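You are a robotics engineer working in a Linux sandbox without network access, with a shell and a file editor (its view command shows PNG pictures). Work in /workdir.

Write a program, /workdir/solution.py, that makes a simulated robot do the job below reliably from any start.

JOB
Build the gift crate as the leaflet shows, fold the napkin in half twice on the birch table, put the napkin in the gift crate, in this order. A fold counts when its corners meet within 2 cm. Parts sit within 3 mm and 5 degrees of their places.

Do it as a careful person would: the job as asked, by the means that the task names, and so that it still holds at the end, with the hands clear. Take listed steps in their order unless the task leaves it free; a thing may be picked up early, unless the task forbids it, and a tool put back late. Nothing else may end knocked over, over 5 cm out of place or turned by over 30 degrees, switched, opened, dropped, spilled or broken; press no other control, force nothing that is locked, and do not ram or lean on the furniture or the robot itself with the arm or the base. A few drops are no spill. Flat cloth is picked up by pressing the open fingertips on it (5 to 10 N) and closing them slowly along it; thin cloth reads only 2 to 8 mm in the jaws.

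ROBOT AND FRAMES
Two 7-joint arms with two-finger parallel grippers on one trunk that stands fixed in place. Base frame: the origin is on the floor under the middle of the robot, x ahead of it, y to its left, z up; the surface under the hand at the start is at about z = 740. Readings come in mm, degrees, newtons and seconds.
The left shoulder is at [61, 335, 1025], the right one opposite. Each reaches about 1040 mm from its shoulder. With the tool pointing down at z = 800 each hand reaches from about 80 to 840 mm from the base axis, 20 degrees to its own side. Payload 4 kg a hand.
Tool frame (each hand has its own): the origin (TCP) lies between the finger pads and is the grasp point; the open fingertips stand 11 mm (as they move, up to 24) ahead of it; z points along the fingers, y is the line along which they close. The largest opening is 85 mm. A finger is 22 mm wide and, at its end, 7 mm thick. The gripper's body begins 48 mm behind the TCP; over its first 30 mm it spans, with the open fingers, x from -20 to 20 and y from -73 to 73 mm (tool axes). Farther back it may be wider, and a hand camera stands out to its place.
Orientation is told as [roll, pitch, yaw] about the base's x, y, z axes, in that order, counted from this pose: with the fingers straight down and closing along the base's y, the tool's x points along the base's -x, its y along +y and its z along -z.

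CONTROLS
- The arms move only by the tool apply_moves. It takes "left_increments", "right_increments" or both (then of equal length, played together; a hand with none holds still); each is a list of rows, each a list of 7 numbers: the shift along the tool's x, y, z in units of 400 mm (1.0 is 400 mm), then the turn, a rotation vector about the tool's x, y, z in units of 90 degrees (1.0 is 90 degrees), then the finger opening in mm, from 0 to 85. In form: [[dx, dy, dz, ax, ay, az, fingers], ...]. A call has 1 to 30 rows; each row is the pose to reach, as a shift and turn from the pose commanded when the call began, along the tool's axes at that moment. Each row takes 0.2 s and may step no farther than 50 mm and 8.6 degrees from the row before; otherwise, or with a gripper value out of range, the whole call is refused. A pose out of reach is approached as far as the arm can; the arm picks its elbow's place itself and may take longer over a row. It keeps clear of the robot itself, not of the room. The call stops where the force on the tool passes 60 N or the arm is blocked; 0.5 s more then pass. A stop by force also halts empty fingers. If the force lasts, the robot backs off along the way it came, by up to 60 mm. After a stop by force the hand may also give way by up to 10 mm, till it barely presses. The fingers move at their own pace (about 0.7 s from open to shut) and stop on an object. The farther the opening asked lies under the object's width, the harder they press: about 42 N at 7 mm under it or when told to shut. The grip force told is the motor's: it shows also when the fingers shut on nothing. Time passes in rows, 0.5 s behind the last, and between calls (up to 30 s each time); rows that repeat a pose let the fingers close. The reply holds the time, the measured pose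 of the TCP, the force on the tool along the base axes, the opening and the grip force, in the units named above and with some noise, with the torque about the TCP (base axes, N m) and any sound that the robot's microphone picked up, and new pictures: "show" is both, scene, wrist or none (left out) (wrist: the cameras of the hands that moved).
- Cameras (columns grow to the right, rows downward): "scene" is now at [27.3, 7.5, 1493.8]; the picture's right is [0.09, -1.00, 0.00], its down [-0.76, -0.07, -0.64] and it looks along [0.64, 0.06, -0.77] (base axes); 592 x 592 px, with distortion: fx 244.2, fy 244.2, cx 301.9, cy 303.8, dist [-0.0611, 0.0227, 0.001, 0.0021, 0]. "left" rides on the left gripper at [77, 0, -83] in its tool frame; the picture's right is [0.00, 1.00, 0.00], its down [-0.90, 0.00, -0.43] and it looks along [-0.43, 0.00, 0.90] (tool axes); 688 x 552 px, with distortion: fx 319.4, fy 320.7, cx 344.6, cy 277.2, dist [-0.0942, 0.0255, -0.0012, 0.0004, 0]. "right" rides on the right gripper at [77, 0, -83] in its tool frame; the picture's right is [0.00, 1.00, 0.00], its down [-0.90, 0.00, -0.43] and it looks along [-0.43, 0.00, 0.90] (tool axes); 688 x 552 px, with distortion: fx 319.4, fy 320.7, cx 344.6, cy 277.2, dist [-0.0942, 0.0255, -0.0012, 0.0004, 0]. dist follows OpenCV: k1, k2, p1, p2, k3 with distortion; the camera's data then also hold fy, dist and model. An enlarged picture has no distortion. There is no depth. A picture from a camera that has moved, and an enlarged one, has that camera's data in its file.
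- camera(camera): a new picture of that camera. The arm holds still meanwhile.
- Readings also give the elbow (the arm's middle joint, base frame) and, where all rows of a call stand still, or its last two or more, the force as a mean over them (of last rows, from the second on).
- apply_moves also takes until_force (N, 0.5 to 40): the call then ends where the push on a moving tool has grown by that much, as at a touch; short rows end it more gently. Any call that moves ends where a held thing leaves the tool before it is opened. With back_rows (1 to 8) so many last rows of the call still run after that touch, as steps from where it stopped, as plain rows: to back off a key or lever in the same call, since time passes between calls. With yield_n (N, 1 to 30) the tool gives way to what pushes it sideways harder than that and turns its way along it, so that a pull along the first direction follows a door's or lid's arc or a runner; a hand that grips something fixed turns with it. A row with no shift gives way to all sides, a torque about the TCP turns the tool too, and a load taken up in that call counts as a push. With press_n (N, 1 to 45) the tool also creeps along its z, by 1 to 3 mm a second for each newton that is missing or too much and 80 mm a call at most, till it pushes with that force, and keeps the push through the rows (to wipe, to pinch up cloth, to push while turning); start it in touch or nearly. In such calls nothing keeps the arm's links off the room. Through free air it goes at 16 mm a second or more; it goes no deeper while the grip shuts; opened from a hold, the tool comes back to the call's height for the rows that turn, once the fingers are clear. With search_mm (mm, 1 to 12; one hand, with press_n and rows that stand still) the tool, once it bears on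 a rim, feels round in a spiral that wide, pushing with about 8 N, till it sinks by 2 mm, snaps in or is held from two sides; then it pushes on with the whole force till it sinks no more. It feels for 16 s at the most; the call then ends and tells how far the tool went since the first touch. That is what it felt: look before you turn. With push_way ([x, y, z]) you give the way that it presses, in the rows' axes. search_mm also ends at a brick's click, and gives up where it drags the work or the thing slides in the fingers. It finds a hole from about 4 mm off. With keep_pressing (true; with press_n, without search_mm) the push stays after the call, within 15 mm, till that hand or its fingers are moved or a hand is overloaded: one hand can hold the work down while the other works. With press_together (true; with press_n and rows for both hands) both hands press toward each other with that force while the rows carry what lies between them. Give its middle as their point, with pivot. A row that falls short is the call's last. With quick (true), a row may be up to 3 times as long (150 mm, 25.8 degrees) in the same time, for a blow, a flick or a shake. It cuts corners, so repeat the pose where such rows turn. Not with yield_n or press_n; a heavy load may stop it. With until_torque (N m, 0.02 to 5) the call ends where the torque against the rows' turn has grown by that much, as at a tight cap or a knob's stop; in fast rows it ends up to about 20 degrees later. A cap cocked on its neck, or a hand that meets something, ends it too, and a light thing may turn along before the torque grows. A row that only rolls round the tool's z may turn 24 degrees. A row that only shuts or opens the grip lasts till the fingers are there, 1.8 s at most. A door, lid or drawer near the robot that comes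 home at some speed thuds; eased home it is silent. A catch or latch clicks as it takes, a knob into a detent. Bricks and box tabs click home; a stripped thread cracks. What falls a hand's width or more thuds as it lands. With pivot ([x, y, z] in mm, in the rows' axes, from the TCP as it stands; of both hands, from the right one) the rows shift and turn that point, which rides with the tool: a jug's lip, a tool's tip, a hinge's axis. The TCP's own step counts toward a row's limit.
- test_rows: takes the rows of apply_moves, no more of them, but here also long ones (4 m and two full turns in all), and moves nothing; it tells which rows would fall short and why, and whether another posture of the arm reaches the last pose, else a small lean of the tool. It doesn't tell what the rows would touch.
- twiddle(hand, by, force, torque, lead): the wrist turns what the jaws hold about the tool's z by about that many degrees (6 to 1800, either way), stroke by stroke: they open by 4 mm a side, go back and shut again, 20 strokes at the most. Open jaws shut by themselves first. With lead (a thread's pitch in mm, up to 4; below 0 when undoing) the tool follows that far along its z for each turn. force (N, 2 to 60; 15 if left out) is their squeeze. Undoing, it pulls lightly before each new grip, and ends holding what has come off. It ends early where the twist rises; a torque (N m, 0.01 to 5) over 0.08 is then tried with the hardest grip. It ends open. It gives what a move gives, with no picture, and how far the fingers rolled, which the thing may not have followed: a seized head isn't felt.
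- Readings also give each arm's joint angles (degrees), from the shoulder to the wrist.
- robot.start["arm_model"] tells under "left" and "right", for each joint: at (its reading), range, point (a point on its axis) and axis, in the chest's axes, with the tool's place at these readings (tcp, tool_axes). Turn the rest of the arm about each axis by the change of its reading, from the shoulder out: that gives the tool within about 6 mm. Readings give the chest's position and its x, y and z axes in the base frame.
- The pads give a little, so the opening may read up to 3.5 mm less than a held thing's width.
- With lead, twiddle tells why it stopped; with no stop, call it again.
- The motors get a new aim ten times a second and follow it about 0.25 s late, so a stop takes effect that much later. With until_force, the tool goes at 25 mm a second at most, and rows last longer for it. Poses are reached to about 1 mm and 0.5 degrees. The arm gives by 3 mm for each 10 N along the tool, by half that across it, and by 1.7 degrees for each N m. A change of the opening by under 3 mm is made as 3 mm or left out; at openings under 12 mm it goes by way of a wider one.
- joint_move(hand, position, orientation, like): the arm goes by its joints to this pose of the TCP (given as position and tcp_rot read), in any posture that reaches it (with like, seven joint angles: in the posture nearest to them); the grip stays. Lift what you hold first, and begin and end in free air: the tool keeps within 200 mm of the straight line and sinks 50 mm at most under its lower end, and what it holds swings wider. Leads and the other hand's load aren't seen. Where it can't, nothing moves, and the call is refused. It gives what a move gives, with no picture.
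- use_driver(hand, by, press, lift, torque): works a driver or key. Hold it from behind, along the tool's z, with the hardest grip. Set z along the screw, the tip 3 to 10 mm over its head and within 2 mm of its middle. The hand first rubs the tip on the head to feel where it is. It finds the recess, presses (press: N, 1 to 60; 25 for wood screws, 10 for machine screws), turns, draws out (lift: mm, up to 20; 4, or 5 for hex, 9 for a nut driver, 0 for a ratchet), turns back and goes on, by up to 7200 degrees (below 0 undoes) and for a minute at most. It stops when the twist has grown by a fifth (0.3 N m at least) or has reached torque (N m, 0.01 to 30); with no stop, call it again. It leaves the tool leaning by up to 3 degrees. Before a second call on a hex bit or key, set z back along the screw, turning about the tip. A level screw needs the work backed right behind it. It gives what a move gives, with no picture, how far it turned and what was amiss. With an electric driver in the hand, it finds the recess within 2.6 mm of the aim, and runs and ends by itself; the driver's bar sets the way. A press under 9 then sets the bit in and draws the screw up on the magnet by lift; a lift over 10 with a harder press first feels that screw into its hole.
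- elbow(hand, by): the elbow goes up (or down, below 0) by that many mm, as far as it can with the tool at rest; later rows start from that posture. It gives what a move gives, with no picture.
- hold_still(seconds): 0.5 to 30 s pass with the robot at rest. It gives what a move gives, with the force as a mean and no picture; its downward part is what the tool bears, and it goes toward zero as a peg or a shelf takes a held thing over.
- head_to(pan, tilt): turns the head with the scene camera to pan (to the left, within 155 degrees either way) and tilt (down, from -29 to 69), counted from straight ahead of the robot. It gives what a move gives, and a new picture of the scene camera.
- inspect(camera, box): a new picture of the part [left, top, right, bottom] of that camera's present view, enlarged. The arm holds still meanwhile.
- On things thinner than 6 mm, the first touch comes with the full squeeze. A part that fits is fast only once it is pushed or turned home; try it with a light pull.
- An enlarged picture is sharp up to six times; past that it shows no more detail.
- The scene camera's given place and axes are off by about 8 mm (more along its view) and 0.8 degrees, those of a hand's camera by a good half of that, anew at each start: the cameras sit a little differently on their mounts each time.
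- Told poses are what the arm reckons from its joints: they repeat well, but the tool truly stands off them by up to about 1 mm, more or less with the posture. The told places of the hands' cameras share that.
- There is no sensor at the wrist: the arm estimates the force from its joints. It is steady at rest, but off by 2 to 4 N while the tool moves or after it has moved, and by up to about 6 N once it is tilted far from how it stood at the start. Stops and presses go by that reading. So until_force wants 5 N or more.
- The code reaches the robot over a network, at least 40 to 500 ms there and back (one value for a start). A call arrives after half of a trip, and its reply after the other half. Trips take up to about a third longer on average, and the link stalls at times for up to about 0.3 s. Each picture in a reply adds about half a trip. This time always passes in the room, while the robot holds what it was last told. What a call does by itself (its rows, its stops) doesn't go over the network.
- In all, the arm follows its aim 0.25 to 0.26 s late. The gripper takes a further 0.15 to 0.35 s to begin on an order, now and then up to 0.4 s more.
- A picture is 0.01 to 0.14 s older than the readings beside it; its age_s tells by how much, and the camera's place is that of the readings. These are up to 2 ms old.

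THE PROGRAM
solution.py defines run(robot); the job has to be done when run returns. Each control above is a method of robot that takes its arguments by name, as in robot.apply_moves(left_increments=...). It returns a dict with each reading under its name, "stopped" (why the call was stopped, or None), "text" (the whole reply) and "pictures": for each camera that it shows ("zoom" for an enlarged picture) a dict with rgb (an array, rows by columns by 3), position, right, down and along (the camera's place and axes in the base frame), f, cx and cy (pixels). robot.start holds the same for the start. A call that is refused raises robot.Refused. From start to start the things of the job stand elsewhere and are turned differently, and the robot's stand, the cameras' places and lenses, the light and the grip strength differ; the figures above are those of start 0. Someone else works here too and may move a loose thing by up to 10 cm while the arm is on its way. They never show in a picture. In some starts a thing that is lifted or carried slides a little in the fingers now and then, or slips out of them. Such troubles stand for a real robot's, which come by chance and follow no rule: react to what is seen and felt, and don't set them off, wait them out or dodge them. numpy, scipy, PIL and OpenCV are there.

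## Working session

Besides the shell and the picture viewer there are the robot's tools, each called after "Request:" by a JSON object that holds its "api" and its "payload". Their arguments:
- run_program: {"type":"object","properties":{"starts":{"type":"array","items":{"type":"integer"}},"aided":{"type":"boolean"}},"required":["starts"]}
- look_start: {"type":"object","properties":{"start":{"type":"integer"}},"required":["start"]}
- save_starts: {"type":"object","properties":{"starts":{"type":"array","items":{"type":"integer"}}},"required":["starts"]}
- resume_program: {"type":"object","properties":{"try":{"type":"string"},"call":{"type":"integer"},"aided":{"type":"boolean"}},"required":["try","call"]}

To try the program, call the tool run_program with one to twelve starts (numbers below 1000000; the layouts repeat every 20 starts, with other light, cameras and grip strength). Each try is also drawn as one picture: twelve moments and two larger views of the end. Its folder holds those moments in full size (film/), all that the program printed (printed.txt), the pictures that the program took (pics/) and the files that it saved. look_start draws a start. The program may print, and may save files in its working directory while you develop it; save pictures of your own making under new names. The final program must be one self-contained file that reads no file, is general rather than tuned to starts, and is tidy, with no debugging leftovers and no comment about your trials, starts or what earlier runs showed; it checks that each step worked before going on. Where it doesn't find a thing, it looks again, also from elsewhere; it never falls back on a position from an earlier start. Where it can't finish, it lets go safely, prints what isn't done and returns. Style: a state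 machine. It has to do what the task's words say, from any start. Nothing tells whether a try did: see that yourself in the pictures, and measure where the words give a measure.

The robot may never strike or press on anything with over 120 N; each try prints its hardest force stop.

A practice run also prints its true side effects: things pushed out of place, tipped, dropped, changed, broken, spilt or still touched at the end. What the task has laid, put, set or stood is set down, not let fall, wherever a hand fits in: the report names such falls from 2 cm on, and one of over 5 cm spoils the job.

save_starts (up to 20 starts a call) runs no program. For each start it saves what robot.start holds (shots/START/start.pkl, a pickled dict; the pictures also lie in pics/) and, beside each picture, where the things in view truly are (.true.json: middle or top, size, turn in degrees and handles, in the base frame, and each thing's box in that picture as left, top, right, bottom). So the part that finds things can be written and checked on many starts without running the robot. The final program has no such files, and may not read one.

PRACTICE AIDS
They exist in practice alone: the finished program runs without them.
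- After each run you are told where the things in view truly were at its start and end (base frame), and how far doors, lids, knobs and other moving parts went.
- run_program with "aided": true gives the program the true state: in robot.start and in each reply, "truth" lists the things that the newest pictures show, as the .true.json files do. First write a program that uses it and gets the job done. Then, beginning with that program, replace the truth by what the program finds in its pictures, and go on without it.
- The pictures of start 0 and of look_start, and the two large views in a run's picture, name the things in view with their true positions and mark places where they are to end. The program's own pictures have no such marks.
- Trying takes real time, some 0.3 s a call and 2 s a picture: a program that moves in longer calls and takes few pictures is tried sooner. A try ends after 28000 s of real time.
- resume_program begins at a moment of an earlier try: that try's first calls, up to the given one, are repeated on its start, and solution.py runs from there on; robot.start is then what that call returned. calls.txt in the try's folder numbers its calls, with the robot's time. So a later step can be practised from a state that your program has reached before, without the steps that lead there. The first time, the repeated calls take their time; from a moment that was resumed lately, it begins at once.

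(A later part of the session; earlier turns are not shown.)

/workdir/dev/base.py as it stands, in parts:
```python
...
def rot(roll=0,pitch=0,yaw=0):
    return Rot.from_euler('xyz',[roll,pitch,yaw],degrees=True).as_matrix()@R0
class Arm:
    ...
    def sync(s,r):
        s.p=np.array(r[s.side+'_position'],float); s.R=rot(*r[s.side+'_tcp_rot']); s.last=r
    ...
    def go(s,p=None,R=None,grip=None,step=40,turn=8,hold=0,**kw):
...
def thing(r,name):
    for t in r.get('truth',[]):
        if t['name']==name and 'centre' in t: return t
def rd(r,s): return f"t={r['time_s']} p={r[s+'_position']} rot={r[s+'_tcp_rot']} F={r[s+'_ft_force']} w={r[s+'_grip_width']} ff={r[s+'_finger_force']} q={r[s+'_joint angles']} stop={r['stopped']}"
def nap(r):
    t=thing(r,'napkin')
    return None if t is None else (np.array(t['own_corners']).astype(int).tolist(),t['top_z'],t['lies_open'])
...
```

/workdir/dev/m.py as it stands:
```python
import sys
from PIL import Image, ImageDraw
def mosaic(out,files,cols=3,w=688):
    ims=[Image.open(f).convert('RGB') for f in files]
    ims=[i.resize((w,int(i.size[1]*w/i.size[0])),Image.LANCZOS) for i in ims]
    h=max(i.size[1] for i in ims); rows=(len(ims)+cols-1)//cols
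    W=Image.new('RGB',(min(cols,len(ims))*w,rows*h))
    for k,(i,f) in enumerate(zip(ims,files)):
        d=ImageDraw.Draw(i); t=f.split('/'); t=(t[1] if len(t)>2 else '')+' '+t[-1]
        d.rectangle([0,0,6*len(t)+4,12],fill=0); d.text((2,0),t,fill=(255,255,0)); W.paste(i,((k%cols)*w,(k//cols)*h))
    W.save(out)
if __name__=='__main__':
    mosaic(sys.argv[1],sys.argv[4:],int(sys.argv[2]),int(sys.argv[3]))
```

View /workdir/v/a.png

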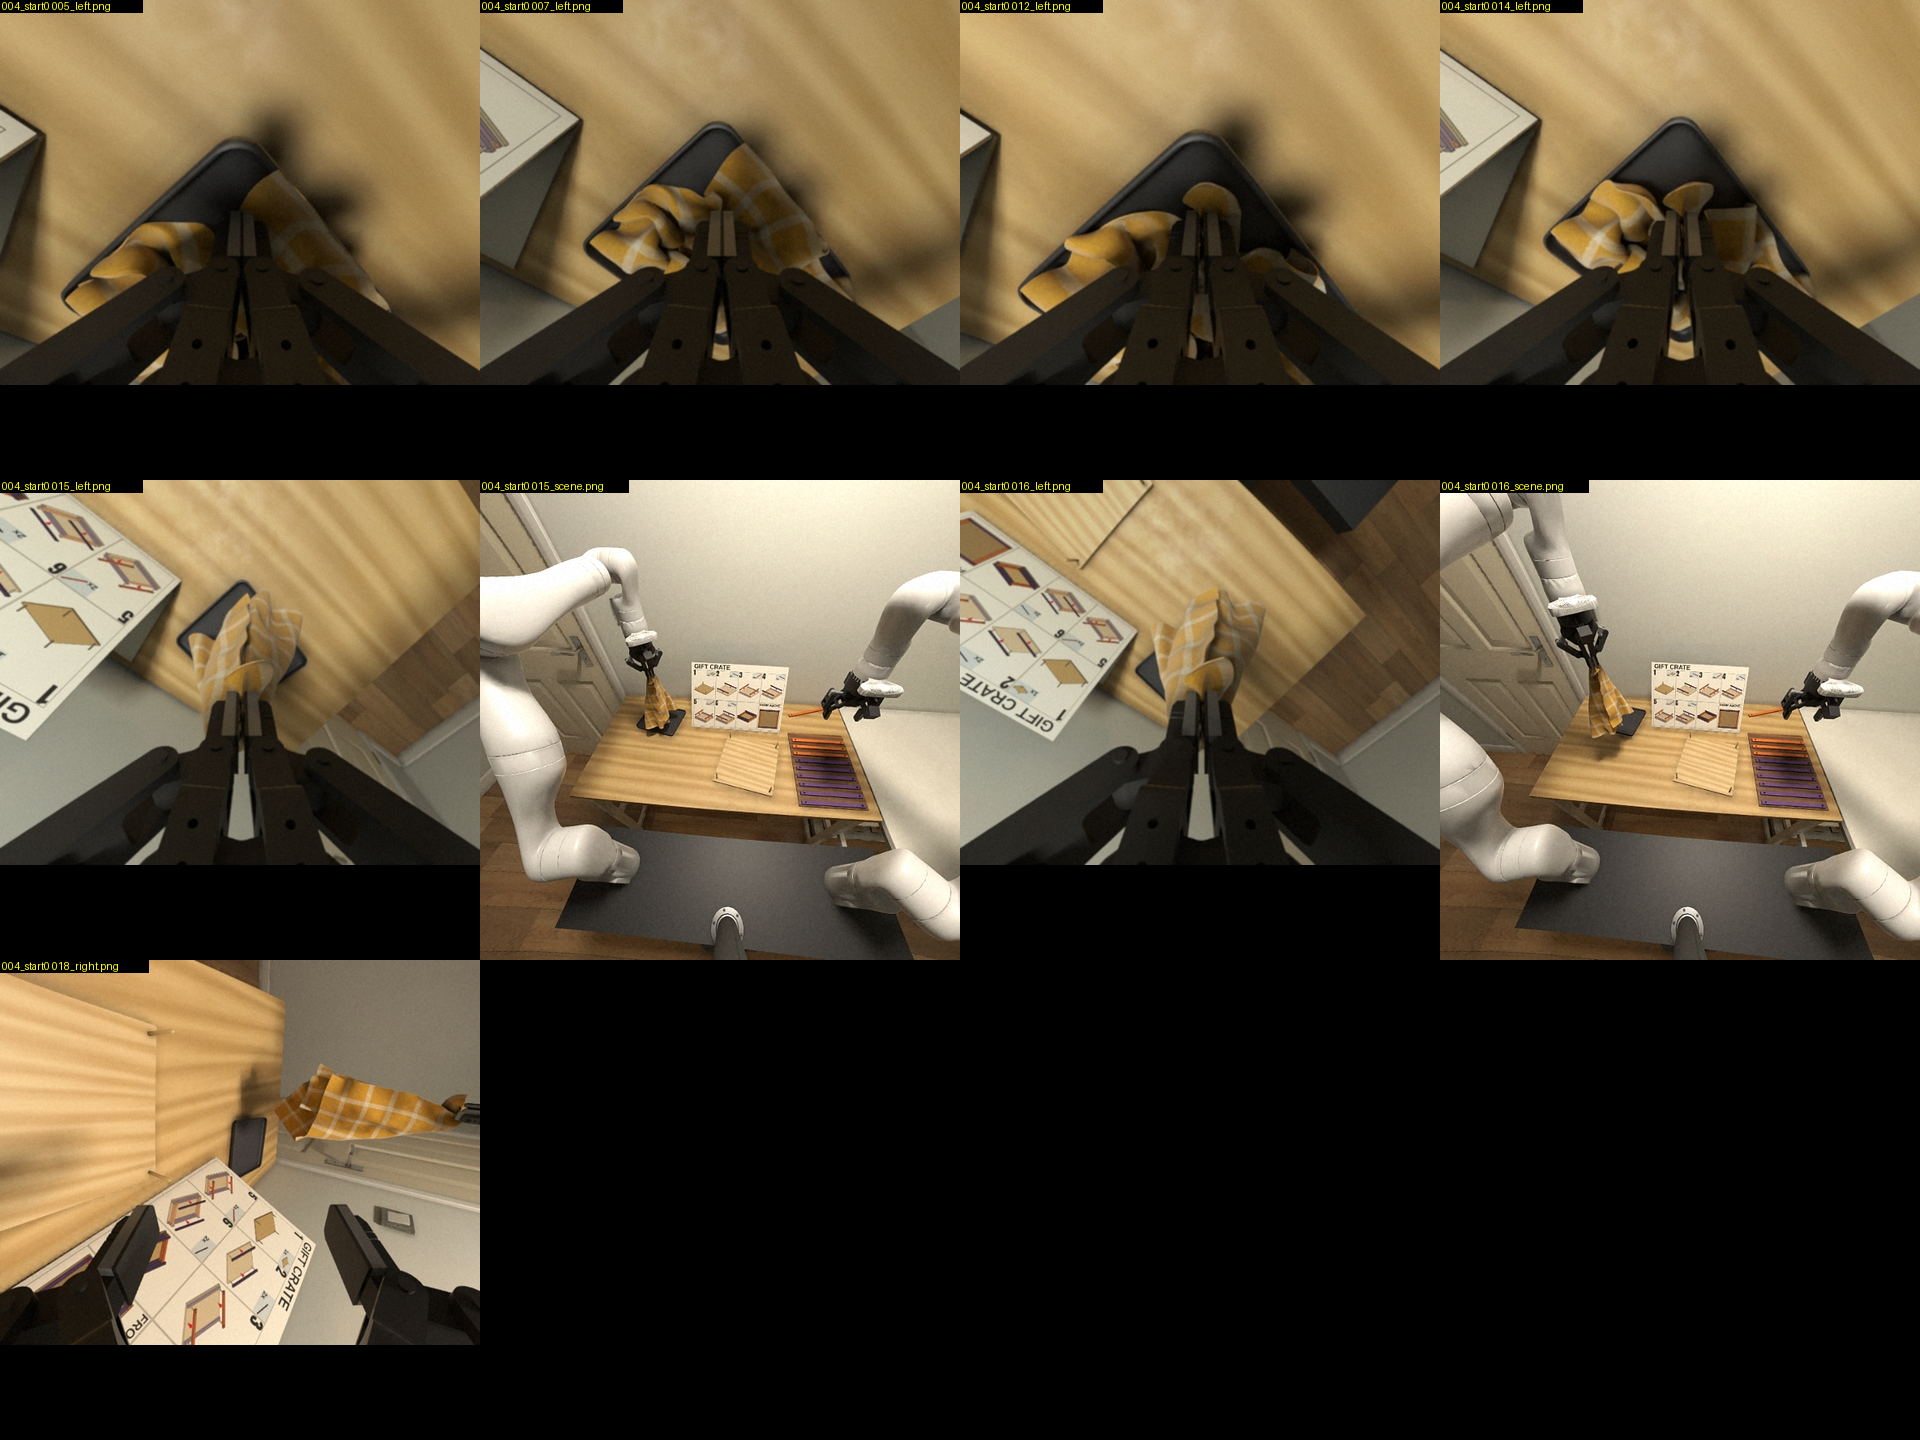

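```bash
cd /workdir; cat > dev/e4.py <<'EOF'
def run(robot):
    L=Arm(robot,'left'); R=Arm(robot,'right'); L.grip=0
    R.go([450,-300,1050],rot(0,0,0))
    r=L.go([420,170,1170],rot(0,0,-20),step=25,hold=3); print(rd(r,'left'),nap(r))
    r=L.go([420,170,1090],step=20,show='scene'); print(rd(r,'left'),nap(r))
    r=L.go([420,520,800],step=20,show='scene'); print(rd(r,'left'),nap(r))
    r=L.go([420,580,780],step=20,show='scene'); print(rd(r,'left'),nap(r))
    r=robot.head_to(pan=35,tilt=55)
    robot.inspect(camera='scene',box=[200,200,400,400])
    r=R.go([380,150,1000],rot(25,0,0),show='wrist'); print(rd(r,'right'))
EOF
cat dev/base.py dev/e4.py > solution.py
```

```text
(no output)
```

Request:
{"api": "resume_program", "payload": {"try": "004_start0", "call": 14, "aided": true}}

```text
start 0: the program ran to its end; ended at 63 s after 8 calls; force stops 0; side effects: gift napkin is still touched; picture: runs/005_start0/film.png
truly, at the start (base frame, mm): gift crate middle [453.0, -53.0, 770.0], turned -102.0 degrees; purple slat middle [298.0, -368.0, 752.0], turned -90.0 degrees; purple slat middle [334.0, -370.0, 752.0], turned -90.0 degrees; orange slat middle [511.0, -368.0, 752.0], turned -90.0 degrees; orange slat middle [547.0, -370.0, 752.0], turned -90.0 degrees; purple slat middle [369.0, -372.0, 752.0], turned -90.0 degrees; purple slat middle [405.0, -368.0, 752.0], turned -90.0 degrees; orange slat middle [582.0, -372.0, 752.0], turned -90.0 degrees; orange slat middle [780.0, -375.0, 744.0], turned -71.0 degrees; purple slat middle [440.0, -370.0, 752.0], turned -90.0 degrees; purple slat middle [476.0, -372.0, 752.0], turned -90.0 degrees; napkin middle [671.0, 378.0, 759.0], its own corners [[612.0, 483.0, 745.0], [576.0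, 305.0, 756.0], [726.0, 270.0, 745.0], [768.0, 447.0, 745.0]], 30% lying open; birch table top [548.0, 50.0, 740.0], turned -90.0 degrees; gift crate top [453.0, -53.0, 751.0], turned -102.0 degrees; crate leaflet middle [725.0, 7.0, 873.0], turned -91.0 degrees; slat board middle [458.0, -370.0, 744.0], turned -90.0 degrees
truly, at the end (base frame, mm): gift crate middle [453.0, -53.0, 770.0], turned -102.0 degrees; purple slat middle [298.0, -368.0, 752.0], turned -90.0 degrees; purple slat middle [334.0, -370.0, 752.0], turned -90.0 degrees; orange slat middle [511.0, -368.0, 752.0], turned -90.0 degrees; orange slat middle [547.0, -370.0, 752.0], turned -90.0 degrees; purple slat middle [369.0, -372.0, 752.0], turned -90.0 degrees; purple slat middle [405.0, -368.0, 752.0], turned -90.0 degrees; orange slat middle [582.0, -372.0, 752.0], turned -90.0 degrees; orange slat middle [780.0, -375.0, 744.0], turned -71.0 degrees; purple slat middle [440.0, -370.0, 752.0], turned -90.0 degrees; purple slat middle [476.0, -372.0, 752.0], turned -90.0 degrees; napkin middle [433.0, 424.0, 752.0], its own corners [[406.0, 313.0, 742.0], [407.0, 601.0, 759.0], [367.0, 450.0, 741.0], [473.0, 250.0, 741.0]], 49% lying open; birch table top [548.0, 50.0, 740.0], turned -90.0 degrees; gift crate top [453.0, -53.0, 751.0], turned -102.0 degrees; napkin tray middle [667.0, 377.0, 748.0], turned -102.0 degrees; crate leaflet middle [725.0, 7.0, 873.0], turned -91.0 degrees
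t=50.0 p=[420.2, 170.5, 1170.6] rot=[0.0, 0.0, -20.0] F=[2.4, 1.9, 0.5] w=2.5 ff=41.6 q=[-7.5, 15.7, -44.7, 69.8, 11.1, 98.8, 165.6] stop=None ([[424, 141, 879], [392, 189, 1141], [419, 234, 951], [478, 143, 792]], 1166.0, 0.14)
t=51.4 p=[420.5, 169.6, 1090.1] rot=[0.0, 0.0, -20.0] F=[-1.1, 2.4, 0.6] w=2.5 ff=41.6 q=[-9.3, 15.9, -44.4, 84.5, 11.1, 84.1, 164.9] stop=None ([[435, 127, 800], [392, 189, 1061], [398, 214, 865], [490, 153, 745]], 1086.0, 0.15)
t=56.6 p=[418.6, 520.6, 799.8] rot=[-0.1, -0.1, -20.0] F=[-1.2, 1.1, 0.4] w=2.5 ff=41.9 q=[-65.8, 51.6, -60.3, 111.7, 57.4, 53.8, 175.5] stop=None ([[418, 266, 755], [392, 540, 771], [382, 392, 741], [470, 205, 741]], 797.0, 0.4)
t=58.1 p=[418.7, 580.8, 780.9] rot=[0.1, 0.0, -20.0] F=[-1.6, 1.8, 0.7] w=2.5 ff=41.8 q=[-75.2, 67.4, -74.6, 106.1, 71.4, 70.0, 175.5] stop=None ([[406, 313, 743], [407, 601, 759], [367, 450, 741], [473, 250, 741]], 781.0, 0.49)
t=63.4 p=[379.6, 149.1, 1001.5] rot=[25.2, 0.1, 0.2] F=[-0.3, -1.9, -0.1] w=85.1 ff=0.0 q=[10.1, 43.0, -69.0, 85.6, 35.7, 54.3, 100.6] stop=None
```

```bash
cd /workdir; R=$(ls -d runs/* | tail -1); ls $R/pics; python3 dev/m.py v/a.png 3 600 $(ls $R/pics/*.png | tail -n 6)
```

```text
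020_right.json
020_right.png
024_scene.json
024_scene.png
025_scene.json
025_scene.png
026_scene.json
026_scene.png
027_scene.json
027_scene.png
028_zoom.json
028_zoom.png
029_right.json
029_right.png
```

View /workdir/v/a.png

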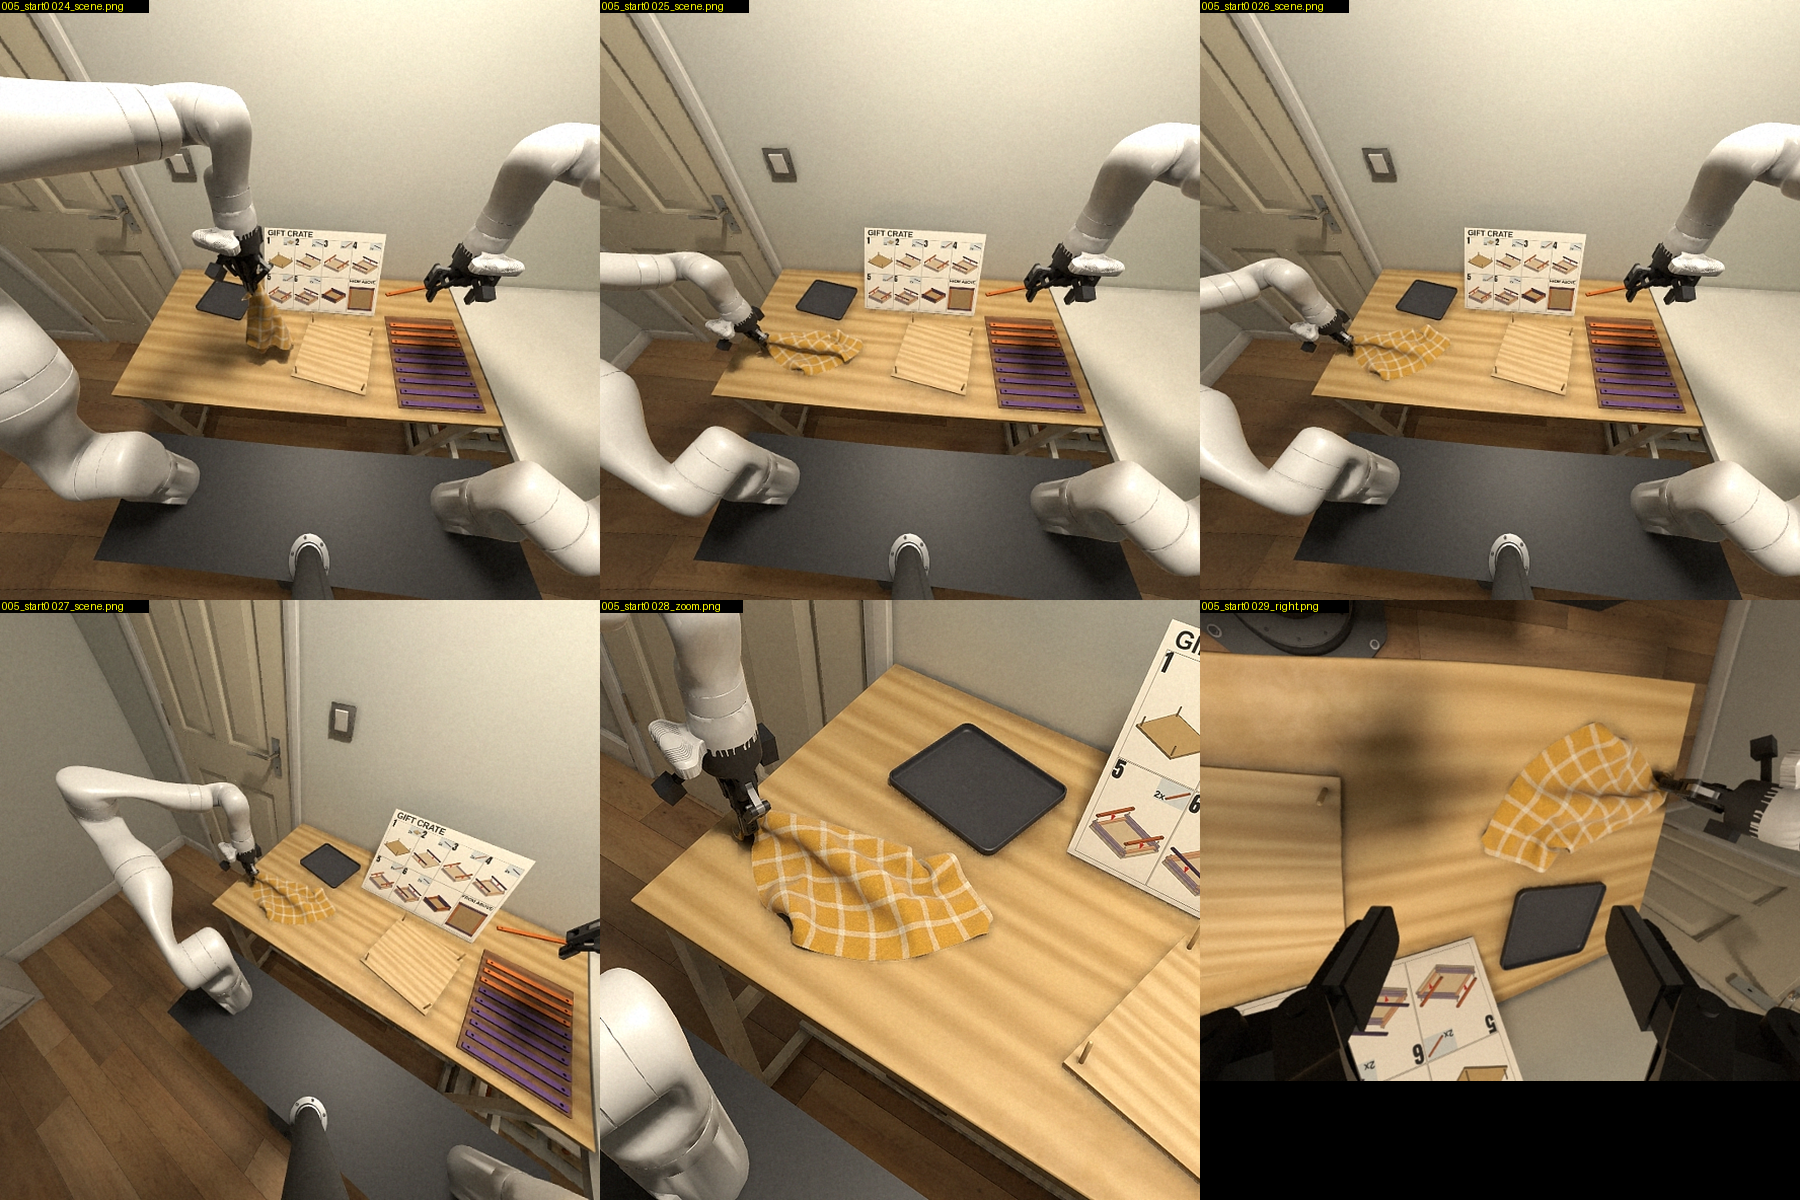

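```bash
cd /workdir; cat >> dev/base.py <<'EOF'
def proj(pic,P):
    P=np.atleast_2d(np.asarray(P,float))-pic['position']
    x=P@pic['right']/(P@pic['along']); y=P@pic['down']/(P@pic['along'])
    if 'dist' in pic:
        k1,k2,p1,p2,k3=pic['dist']; r2=x*x+y*y; g=1+k1*r2+k2*r2*r2+k3*r2**3
        x,y=x*g+2*p1*x*y+p2*(r2+2*x*x),y*g+p1*(r2+2*y*y)+2*p2*x*y
    return np.stack([pic['cx']+pic['f']*x,pic['cy']+pic.get('fy',pic['f'])*y],-1)
def zoom(robot,cam,pic,P,half):
    u,v=proj(pic,P)[0]; h,w=pic['rgb'].shape[:2]; hy=half*h/w
    u=np.clip(u,half,w-half); v=np.clip(v,hy,h-hy)
    return robot.inspect(camera=cam,box=[int(u-half),int(v-hy),int(u+half),int(v+hy)])
EOF
cat > dev/e5.py <<'EOF'
def run(robot):
    L=Arm(robot,'left'); R=Arm(robot,'right')
    cr=thing(robot.start,'gift crate'); c=np.array(cr['centre']); a=np.radians(cr['yaw']+90)
    ex=np.array([np.cos(a),np.sin(a),0]); ey=np.array([-np.sin(a),np.cos(a),0]); yaw=cr['yaw']
    sl=sorted([t for t in robot.start['truth'] if t['name']=='purple slat'],key=lambda t:-t['centre'][0])[0]
    s=np.array(sl['centre'])
    L.go([400,400,1050],rot(0,0,60))
    r=robot.joint_move(hand='right',position=[s[0],s[1],950],orientation=[0,0,-90],like=[0,30,0,100,0,50,50]); R.sync(r); print(rd(r,'right'))
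    robot.camera(camera='right')
    r=R.go([s[0],s[1]-10,800],rot(0,0,-90),grip=26); print(rd(r,'right'))
    robot.camera(camera='right')
    r=R.go([s[0],s[1]-10,773.5],step=10,hold=2); print(rd(r,'right'))
    r=R.go(grip=0,hold=2); print(rd(r,'right'))
    r=R.go([s[0],s[1]-10,880]); print(rd(r,'right'))
    r=R.go([c[0],c[1],930],rot(0,0,yaw)); print(rd(r,'right'))
    p=robot.camera(camera='right')['pictures']['right']
    tip=c+ex*-106+ey*106; tip[2]=790
    zoom(robot,'right',p,tip,60)
    h=c+ex*-120+ey*-10; h[2]=835
    r=R.go(h); print(rd(r,'right'),h)
    p=robot.camera(camera='right')['pictures']['right']
    zoom(robot,'right',p,tip,90)
    zoom(robot,'right',p,R.p-ey*96+[0,0,-15],60)
    for k in range(3):
        r=R.go(R.p+ex*0.5,hold=1); print(rd(r,'right'),R.p)
EOF
cat dev/base.py dev/e5.py > solution.py
```

```text
(no output)
```

Request:
{"api": "run_program", "payload": {"starts": [0,3,12], "aided": true}}

```text
start 0: the program ran to its end; ended at 20 s after 18 calls; force stops 0; side effects: slatb is still touched; picture: runs/006_start0/film.png
truly, at the start (base frame, mm): gift crate middle [453.0, -53.0, 770.0], turned -102.0 degrees; purple slat middle [298.0, -368.0, 752.0], turned -90.0 degrees; purple slat middle [334.0, -370.0, 752.0], turned -90.0 degrees; orange slat middle [511.0, -368.0, 752.0], turned -90.0 degrees; orange slat middle [547.0, -370.0, 752.0], turned -90.0 degrees; purple slat middle [369.0, -372.0, 752.0], turned -90.0 degrees; purple slat middle [405.0, -368.0, 752.0], turned -90.0 degrees; orange slat middle [582.0, -372.0, 752.0], turned -90.0 degrees; orange slat middle [780.0, -375.0, 744.0], turned -71.0 degrees; purple slat middle [440.0, -370.0, 752.0], turned -90.0 degrees; purple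 slat middle [476.0, -372.0, 752.0], turned -90.0 degrees; napkin middle [671.0, 378.0, 759.0], its own corners [[612.0, 483.0, 745.0], [576.0, 305.0, 756.0], [726.0, 270.0, 745.0], [768.0, 447.0, 745.0]], 30% lying open; birch table top [548.0, 50.0, 740.0], turned -90.0 degrees; gift crate top [453.0, -53.0, 751.0], turned -102.0 degrees; crate leaflet middle [725.0, 7.0, 873.0], turned -91.0 degrees; slat board middle [458.0, -370.0, 744.0], turned -90.0 degrees
truly, at the end (base frame, mm): gift crate middle [453.0, -53.0, 770.0], turned -102.0 degrees; purple slat middle [298.0, -368.0, 752.0], turned -90.0 degrees; purple slat middle [334.0, -370.0, 752.0], turned -90.0 degrees; orange slat middle [511.0, -368.0, 752.0], turned -90.0 degrees; orange slat middle [547.0, -370.0, 752.0], turned -90.0 degrees; purple slat middle [369.0, -372.0, 752.0], turned -90.0 degrees; purple slat middle [405.0, -368.0, 752.0], turned -90.0 degrees; orange slat middle [582.0, -372.0, 752.0], turned -90.0 degrees; orange slat middle [780.0, -375.0, 744.0], turned -71.0 degrees; purple slat middle [440.0, -370.0, 752.0], turned -90.0 degrees; purple slat middle [337.0, -28.0, 813.0], turned -102.0 degrees; napkin middle [671.0, 378.0, 759.0], its own corners [[612.0, 483.0, 745.0], [576.0, 305.0, 756.0], [726.0, 270.0, 745.0], [768.0, 447.0, 745.0]], 30% lying open; birch table top [548.0, 50.0, 740.0], turned -90.0 degrees; gift crate top [453.0, -53.0, 751.0], turned -102.0 degrees; slat board middle [458.0, -370.0, 744.0], turned -90.0 degrees; crate leaflet middle [725.0, 7.0, 873.0], turned -91.0 degrees
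t=6.2 p=[476.2, -371.9, 949.7] rot=[0.1, -0.1, -90.0] F=[-0.5, -1.8, -1.2] w=85.1 ff=0.1 q=[-28.8, 23.9, -32.1, 99.3, 14.5, 60.8, 81.8] stop=None
t=8.1 p=[475.3, -381.9, 799.9] rot=[-0.1, 0.0, -90.0] F=[0.0, -0.9, 1.6] w=25.5 ff=0.1 q=[-23.9, 38.0, -24.1, 109.9, 24.5, 37.4, 74.4] stop=None
t=9.7 p=[475.3, -381.4, 774.0] rot=[-0.1, 0.0, -90.0] F=[-1.2, -1.2, 0.3] w=25.5 ff=0.1 q=[-22.3, 40.8, -22.0, 110.8, 26.4, 33.5, 72.7] stop=None
t=11.5 p=[475.4, -381.4, 774.1] rot=[-0.1, 0.0, -90.1] F=[-0.8, -1.2, 0.4] w=14.0 ff=42.1 q=[-22.4, 40.8, -22.1, 110.8, 26.4, 33.5, 72.7] stop=None
t=12.6 p=[474.9, -381.6, 880.5] rot=[-0.1, 0.0, -90.0] F=[-1.6, -2.0, 1.2] w=14.0 ff=41.7 q=[-27.9, 29.8, -29.6, 105.3, 18.7, 49.8, 79.3] stop=None
t=15.0 p=[451.9, -52.3, 930.9] rot=[-0.2, 0.0, -101.9] F=[-1.5, -1.7, 0.0] w=14.0 ff=42.1 q=[17.5, 32.4, -27.8, 88.8, 16.0, 63.0, 29.1] stop=None
t=16.5 p=[333.2, -37.9, 836.3] rot=[-0.1, 0.1, -101.9] F=[-1.6, -2.4, 0.5] w=14.0 ff=41.8 q=[28.8, 31.9, -25.1, 111.8, 20.0, 40.5, 12.2] stop=None [333.543171   -37.83207311 835.        ]
t=17.7 p=[333.6, -37.7, 836.2] rot=[-0.2, 0.1, -101.9] F=[0.4, -1.8, 0.3] w=14.0 ff=41.7 q=[28.6, 32.0, -25.2, 111.7, 19.9, 40.6, 12.4] stop=None [334.0322448  -37.93602895 835.        ]
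t=18.7 p=[333.6, -37.7, 836.4] rot=[-0.2, 0.1, -101.9] F=[0.4, -2.1, 0.2] w=14.0 ff=42.4 q=[28.6, 32.0, -25.2, 111.7, 19.9, 40.6, 12.4] stop=None [334.5213186 -38.0399848 835.       ]
t=19.6 p=[334.8, -37.7, 836.2] rot=[-0.2, 0.1, -101.9] F=[0.3, -2.0, 0.5] w=14.0 ff=42.0 q=[28.5, 32.1, -25.2, 111.5, 19.9, 40.7, 12.5] stop=None [335.0103924  -38.14394065 835.        ]

start 3: the program ran to its end; ended at 31 s after 18 calls; force stops 0; side effects: slatb is still touched; picture: runs/006_start3/film.png
truly, at the start (base frame, mm): gift crate middle [391.0, -134.0, 770.0], turned -84.0 degrees; purple slat middle [248.0, -418.0, 752.0], turned -90.0 degrees; purple slat middle [284.0, -420.0, 752.0], turned -90.0 degrees; orange slat middle [461.0, -418.0, 752.0], turned -90.0 degrees; orange slat middle [497.0, -420.0, 752.0], turned -90.0 degrees; purple slat middle [319.0, -422.0, 752.0], turned -90.0 degrees; purple slat middle [355.0, -418.0, 752.0], turned -90.0 degrees; orange slat middle [532.0, -422.0, 752.0], turned -90.0 degrees; orange slat middle [685.0, -449.0, 744.0], turned -71.0 degrees; purple slat middle [390.0, -420.0, 752.0], turned -90.0 degrees; purple slat middle [426.0, -422.0, 752.0], turned -90.0 degrees; napkin middle [671.0, 365.0, 759.0], its own corners [[601.0, 463.0, 745.0], [585.0, 281.0, 756.0], [739.0, 264.0, 745.0], [760.0, 444.0, 745.0]], 30% lying open; birch table top [498.0, 0.0, 740.0], turned -90.0 degrees; gift crate top [391.0, -134.0, 751.0], turned -84.0 degrees; slat board middle [408.0, -420.0, 744.0], turned -90.0 degrees; crate leaflet middle [649.0, -48.0, 873.0], turned -90.0 degrees
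truly, at the end (base frame, mm): gift crate middle [391.0, -134.0, 770.0], turned -84.0 degrees; purple slat middle [248.0, -418.0, 752.0], turned -90.0 degrees; purple slat middle [284.0, -420.0, 752.0], turned -90.0 degrees; orange slat middle [461.0, -418.0, 752.0], turned -90.0 degrees; orange slat middle [497.0, -420.0, 752.0], turned -90.0 degrees; purple slat middle [319.0, -422.0, 752.0], turned -90.0 degrees; purple slat middle [355.0, -418.0, 752.0], turned -90.0 degrees; orange slat middle [532.0, -422.0, 752.0], turned -90.0 degrees; orange slat middle [685.0, -449.0, 744.0], turned -71.0 degrees; purple slat middle [390.0, -420.0, 752.0], turned -90.0 degrees; purple slat middle [274.0, -146.0, 814.0], turned -84.0 degrees; napkin middle [671.0, 365.0, 759.0], its own corners [[601.0, 463.0, 745.0], [585.0, 281.0, 756.0], [739.0, 264.0, 745.0], [760.0, 444.0, 745.0]], 30% lying open; birch table top [498.0, 0.0, 740.0], turned -90.0 degrees; gift crate top [391.0, -134.0, 751.0], turned -84.0 degrees; slat board middle [408.0, -420.0, 744.0], turned -90.0 degrees; crate leaflet middle [649.0, -48.0, 873.0], turned -90.0 degrees
t=16.1 p=[425.9, -422.3, 950.2] rot=[0.0, 0.1, -89.9] F=[-0.5, -1.6, -0.1] w=85.2 ff=0.1 q=[-42.0, 19.5, -35.9, 106.3, 13.2, 58.5, 90.8] stop=None
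t=18.3 p=[425.5, -431.9, 800.0] rot=[0.1, -0.3, -89.9] F=[1.4, -0.4, -0.2] w=26.1 ff=0.0 q=[-33.6, 34.9, -25.1, 117.5, 27.0, 33.0, 79.5] stop=None
t=20.1 p=[426.0, -431.4, 773.3] rot=[0.1, -0.3, -89.9] F=[1.4, 0.4, 0.3] w=26.1 ff=0.0 q=[-31.3, 38.1, -22.1, 118.5, 29.6, 28.6, 77.1] stop=None
t=21.8 p=[426.0, -431.4, 773.4] rot=[0.1, -0.3, -89.9] F=[1.4, -0.1, 0.3] w=14.1 ff=32.1 q=[-31.3, 38.1, -22.1, 118.5, 29.6, 28.6, 77.2] stop=None
t=23.0 p=[425.8, -431.6, 879.8] rot=[0.1, -0.3, -89.9] F=[-0.3, -1.0, -1.5] w=14.1 ff=32.0 q=[-39.4, 26.1, -32.4, 112.6, 19.3, 46.4, 86.3] stop=None
t=25.3 p=[391.9, -133.5, 929.2] rot=[0.0, 0.0, -84.1] F=[-0.4, 0.2, -0.5] w=14.1 ff=31.6 q=[1.8, 23.1, -38.6, 106.9, 17.2, 55.9, 48.0] stop=None
t=27.2 p=[272.6, -156.2, 834.4] rot=[0.1, 0.1, -84.1] F=[0.1, 0.0, -0.5] w=14.1 ff=31.8 q=[12.3, 22.1, -33.5, 134.0, 24.9, 29.5, 30.1] stop=None [ 272.70265719 -156.48863455  835.        ]
t=28.9 p=[274.0, -156.1, 834.3] rot=[0.0, 0.1, -84.1] F=[-0.1, -0.1, -0.3] w=14.1 ff=31.6 q=[12.2, 22.3, -33.5, 133.7, 24.9, 29.6, 30.3] stop=None [ 273.19991814 -156.43637031  835.        ]
t=29.9 p=[273.9, -156.1, 834.3] rot=[0.1, 0.1, -84.1] F=[-0.2, -0.1, -0.3] w=14.1 ff=32.0 q=[12.2, 22.3, -33.5, 133.8, 24.9, 29.6, 30.3] stop=None [ 273.69717908 -156.38410608  835.        ]
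t=30.9 p=[274.8, -156.0, 834.4] rot=[0.0, 0.1, -84.1] F=[-0.6, 0.1, -0.2] w=14.1 ff=31.4 q=[12.1, 22.3, -33.5, 133.6, 24.9, 29.7, 30.4] stop=None [ 274.19444003 -156.33184185  835.        ]

start 12: the program ran to its end; ended at 31 s after 18 calls; force stops 0; side effects: slatb is still touched; picture: runs/006_start12/film.png
truly, at the start (base frame, mm): gift crate middle [473.0, -202.0, 770.0], turned -87.0 degrees; purple slat middle [287.0, -407.0, 752.0], turned -96.0 degrees; purple slat middle [334.0, -470.0, 752.0], turned -90.0 degrees; orange slat middle [762.0, -470.0, 744.0], turned 105.0 degrees; orange slat middle [547.0, -470.0, 752.0], turned -90.0 degrees; purple slat middle [369.0, -472.0, 752.0], turned -90.0 degrees; purple slat middle [405.0, -468.0, 752.0], turned -90.0 degrees; orange slat middle [582.0, -472.0, 752.0], turned -90.0 degrees; orange slat middle [618.0, -468.0, 752.0], turned -90.0 degrees; purple slat middle [440.0, -470.0, 752.0], turned -90.0 degrees; purple slat middle [476.0, -472.0, 752.0], turned -90.0 degrees; napkin middle [661.0, 291.0, 759.0], its own corners [[573.0, 373.0, 745.0], [594.0, 192.0, 756.0], [748.0, 205.0, 745.0], [732.0, 386.0, 745.0]], 30% lying open; birch table top [548.0, -50.0, 740.0], turned -90.0 degrees; gift crate top [473.0, -202.0, 751.0], turned -87.0 degrees; slat board middle [458.0, -470.0, 744.0], turned -90.0 degrees; crate leaflet middle [723.0, -96.0, 873.0], turned -92.0 degrees
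truly, at the end (base frame, mm): gift crate middle [473.0, -202.0, 770.0], turned -87.0 degrees; purple slat middle [287.0, -407.0, 752.0], turned -96.0 degrees; purple slat middle [334.0, -470.0, 752.0], turned -90.0 degrees; orange slat middle [762.0, -470.0, 744.0], turned 105.0 degrees; orange slat middle [547.0, -470.0, 752.0], turned -90.0 degrees; purple slat middle [369.0, -472.0, 752.0], turned -90.0 degrees; purple slat middle [405.0, -468.0, 752.0], turned -90.0 degrees; orange slat middle [582.0, -472.0, 752.0], turned -90.0 degrees; orange slat middle [618.0, -468.0, 752.0], turned -90.0 degrees; purple slat middle [440.0, -470.0, 752.0], turned -90.0 degrees; purple slat middle [355.0, -208.0, 813.0], turned -87.0 degrees; napkin middle [661.0, 291.0, 759.0], its own corners [[573.0, 373.0, 745.0], [594.0, 192.0, 756.0], [748.0, 205.0, 745.0], [732.0, 386.0, 745.0]], 30% lying open; birch table top [548.0, -50.0, 740.0], turned -90.0 degrees; gift crate top [473.0, -202.0, 751.0], turned -87.0 degrees; slat board middle [458.0, -470.0, 744.0], turned -90.0 degrees; crate leaflet middle [723.0, -96.0, 873.0], turned -92.0 degrees
t=15.5 p=[476.0, -471.7, 949.9] rot=[-0.2, 0.0, -90.1] F=[-0.1, 1.1, 1.0] w=85.1 ff=0.0 q=[-43.4, 27.8, -36.2, 94.8, 17.9, 63.5, 92.1] stop=None
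t=17.4 p=[476.0, -482.4, 800.0] rot=[0.3, 0.1, -90.0] F=[1.3, 0.3, 1.3] w=25.6 ff=0.0 q=[-38.9, 40.7, -27.9, 105.4, 27.8, 40.5, 85.3] stop=None
t=19.1 p=[476.6, -482.6, 773.6] rot=[0.3, 0.1, -90.0] F=[-0.4, -1.2, 0.9] w=25.6 ff=0.0 q=[-37.5, 43.5, -25.8, 106.2, 29.7, 36.8, 83.7] stop=None
t=20.9 p=[476.6, -482.6, 773.6] rot=[0.3, 0.1, -90.0] F=[-0.7, -1.1, 0.9] w=14.0 ff=32.7 q=[-37.6, 43.5, -25.8, 106.2, 29.7, 36.8, 83.7] stop=None
t=22.2 p=[476.6, -481.9, 880.7] rot=[0.3, 0.1, -90.1] F=[0.5, -0.6, -0.4] w=14.0 ff=33.1 q=[-42.5, 33.2, -33.1, 100.8, 22.0, 52.3, 90.1] stop=None
t=25.1 p=[472.4, -202.8, 929.9] rot=[0.1, 0.2, -86.9] F=[1.5, -1.7, 0.1] w=14.0 ff=33.3 q=[-8.8, 28.4, -37.4, 98.6, 19.4, 59.4, 57.8] stop=None
t=27.4 p=[353.9, -218.3, 834.6] rot=[0.3, 0.1, -87.0] F=[0.7, 0.2, 2.0] w=14.0 ff=32.6 q=[-4.8, 25.7, -32.9, 127.4, 25.6, 33.0, 45.8] stop=None [ 353.68781539 -218.2666101   835.        ]
t=28.6 p=[355.0, -218.7, 834.6] rot=[0.3, 0.1, -86.9] F=[0.3, 0.2, 2.4] w=14.0 ff=32.8 q=[-4.9, 25.8, -32.9, 127.2, 25.6, 33.1, 45.9] stop=None [ 354.18713016 -218.24044212  835.        ]
t=29.6 p=[355.0, -218.7, 834.6] rot=[0.3, 0.1, -86.9] F=[0.4, 0.4, 2.4] w=14.0 ff=33.0 q=[-4.9, 25.8, -32.9, 127.2, 25.6, 33.1, 45.9] stop=None [ 354.68644493 -218.21427414  835.        ]
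t=30.5 p=[356.2, -218.9, 834.5] rot=[0.3, 0.1, -86.9] F=[0.0, 0.2, 1.8] w=14.0 ff=32.3 q=[-4.9, 25.9, -32.9, 127.0, 25.6, 33.1, 46.0] stop=None [ 355.18575969 -218.18810616  835.        ]
```

```bash
cd /workdir; ls runs; R=$(ls -d runs/* | tail -1);  python3 dev/m.py v/a.png 4 490 $(ls runs/006*/pics/*.png | tail -n 7) runs/007*/pics/011* $(ls runs/008*/pics/*.png | tail -n 5) 2>/dev/null || python3 dev/m.py v/a.png 4 490 $(ls runs/006_start0/pics/*.png | tail -n 7) $(ls $R/pics/*.png | tail -n 5)
```

```text
002_start0
003_start0
004_start0
005_start0
006_start0
006_start12
006_start3ls: cannot access 'runs/008*/pics/*.png': No such file or directory
```

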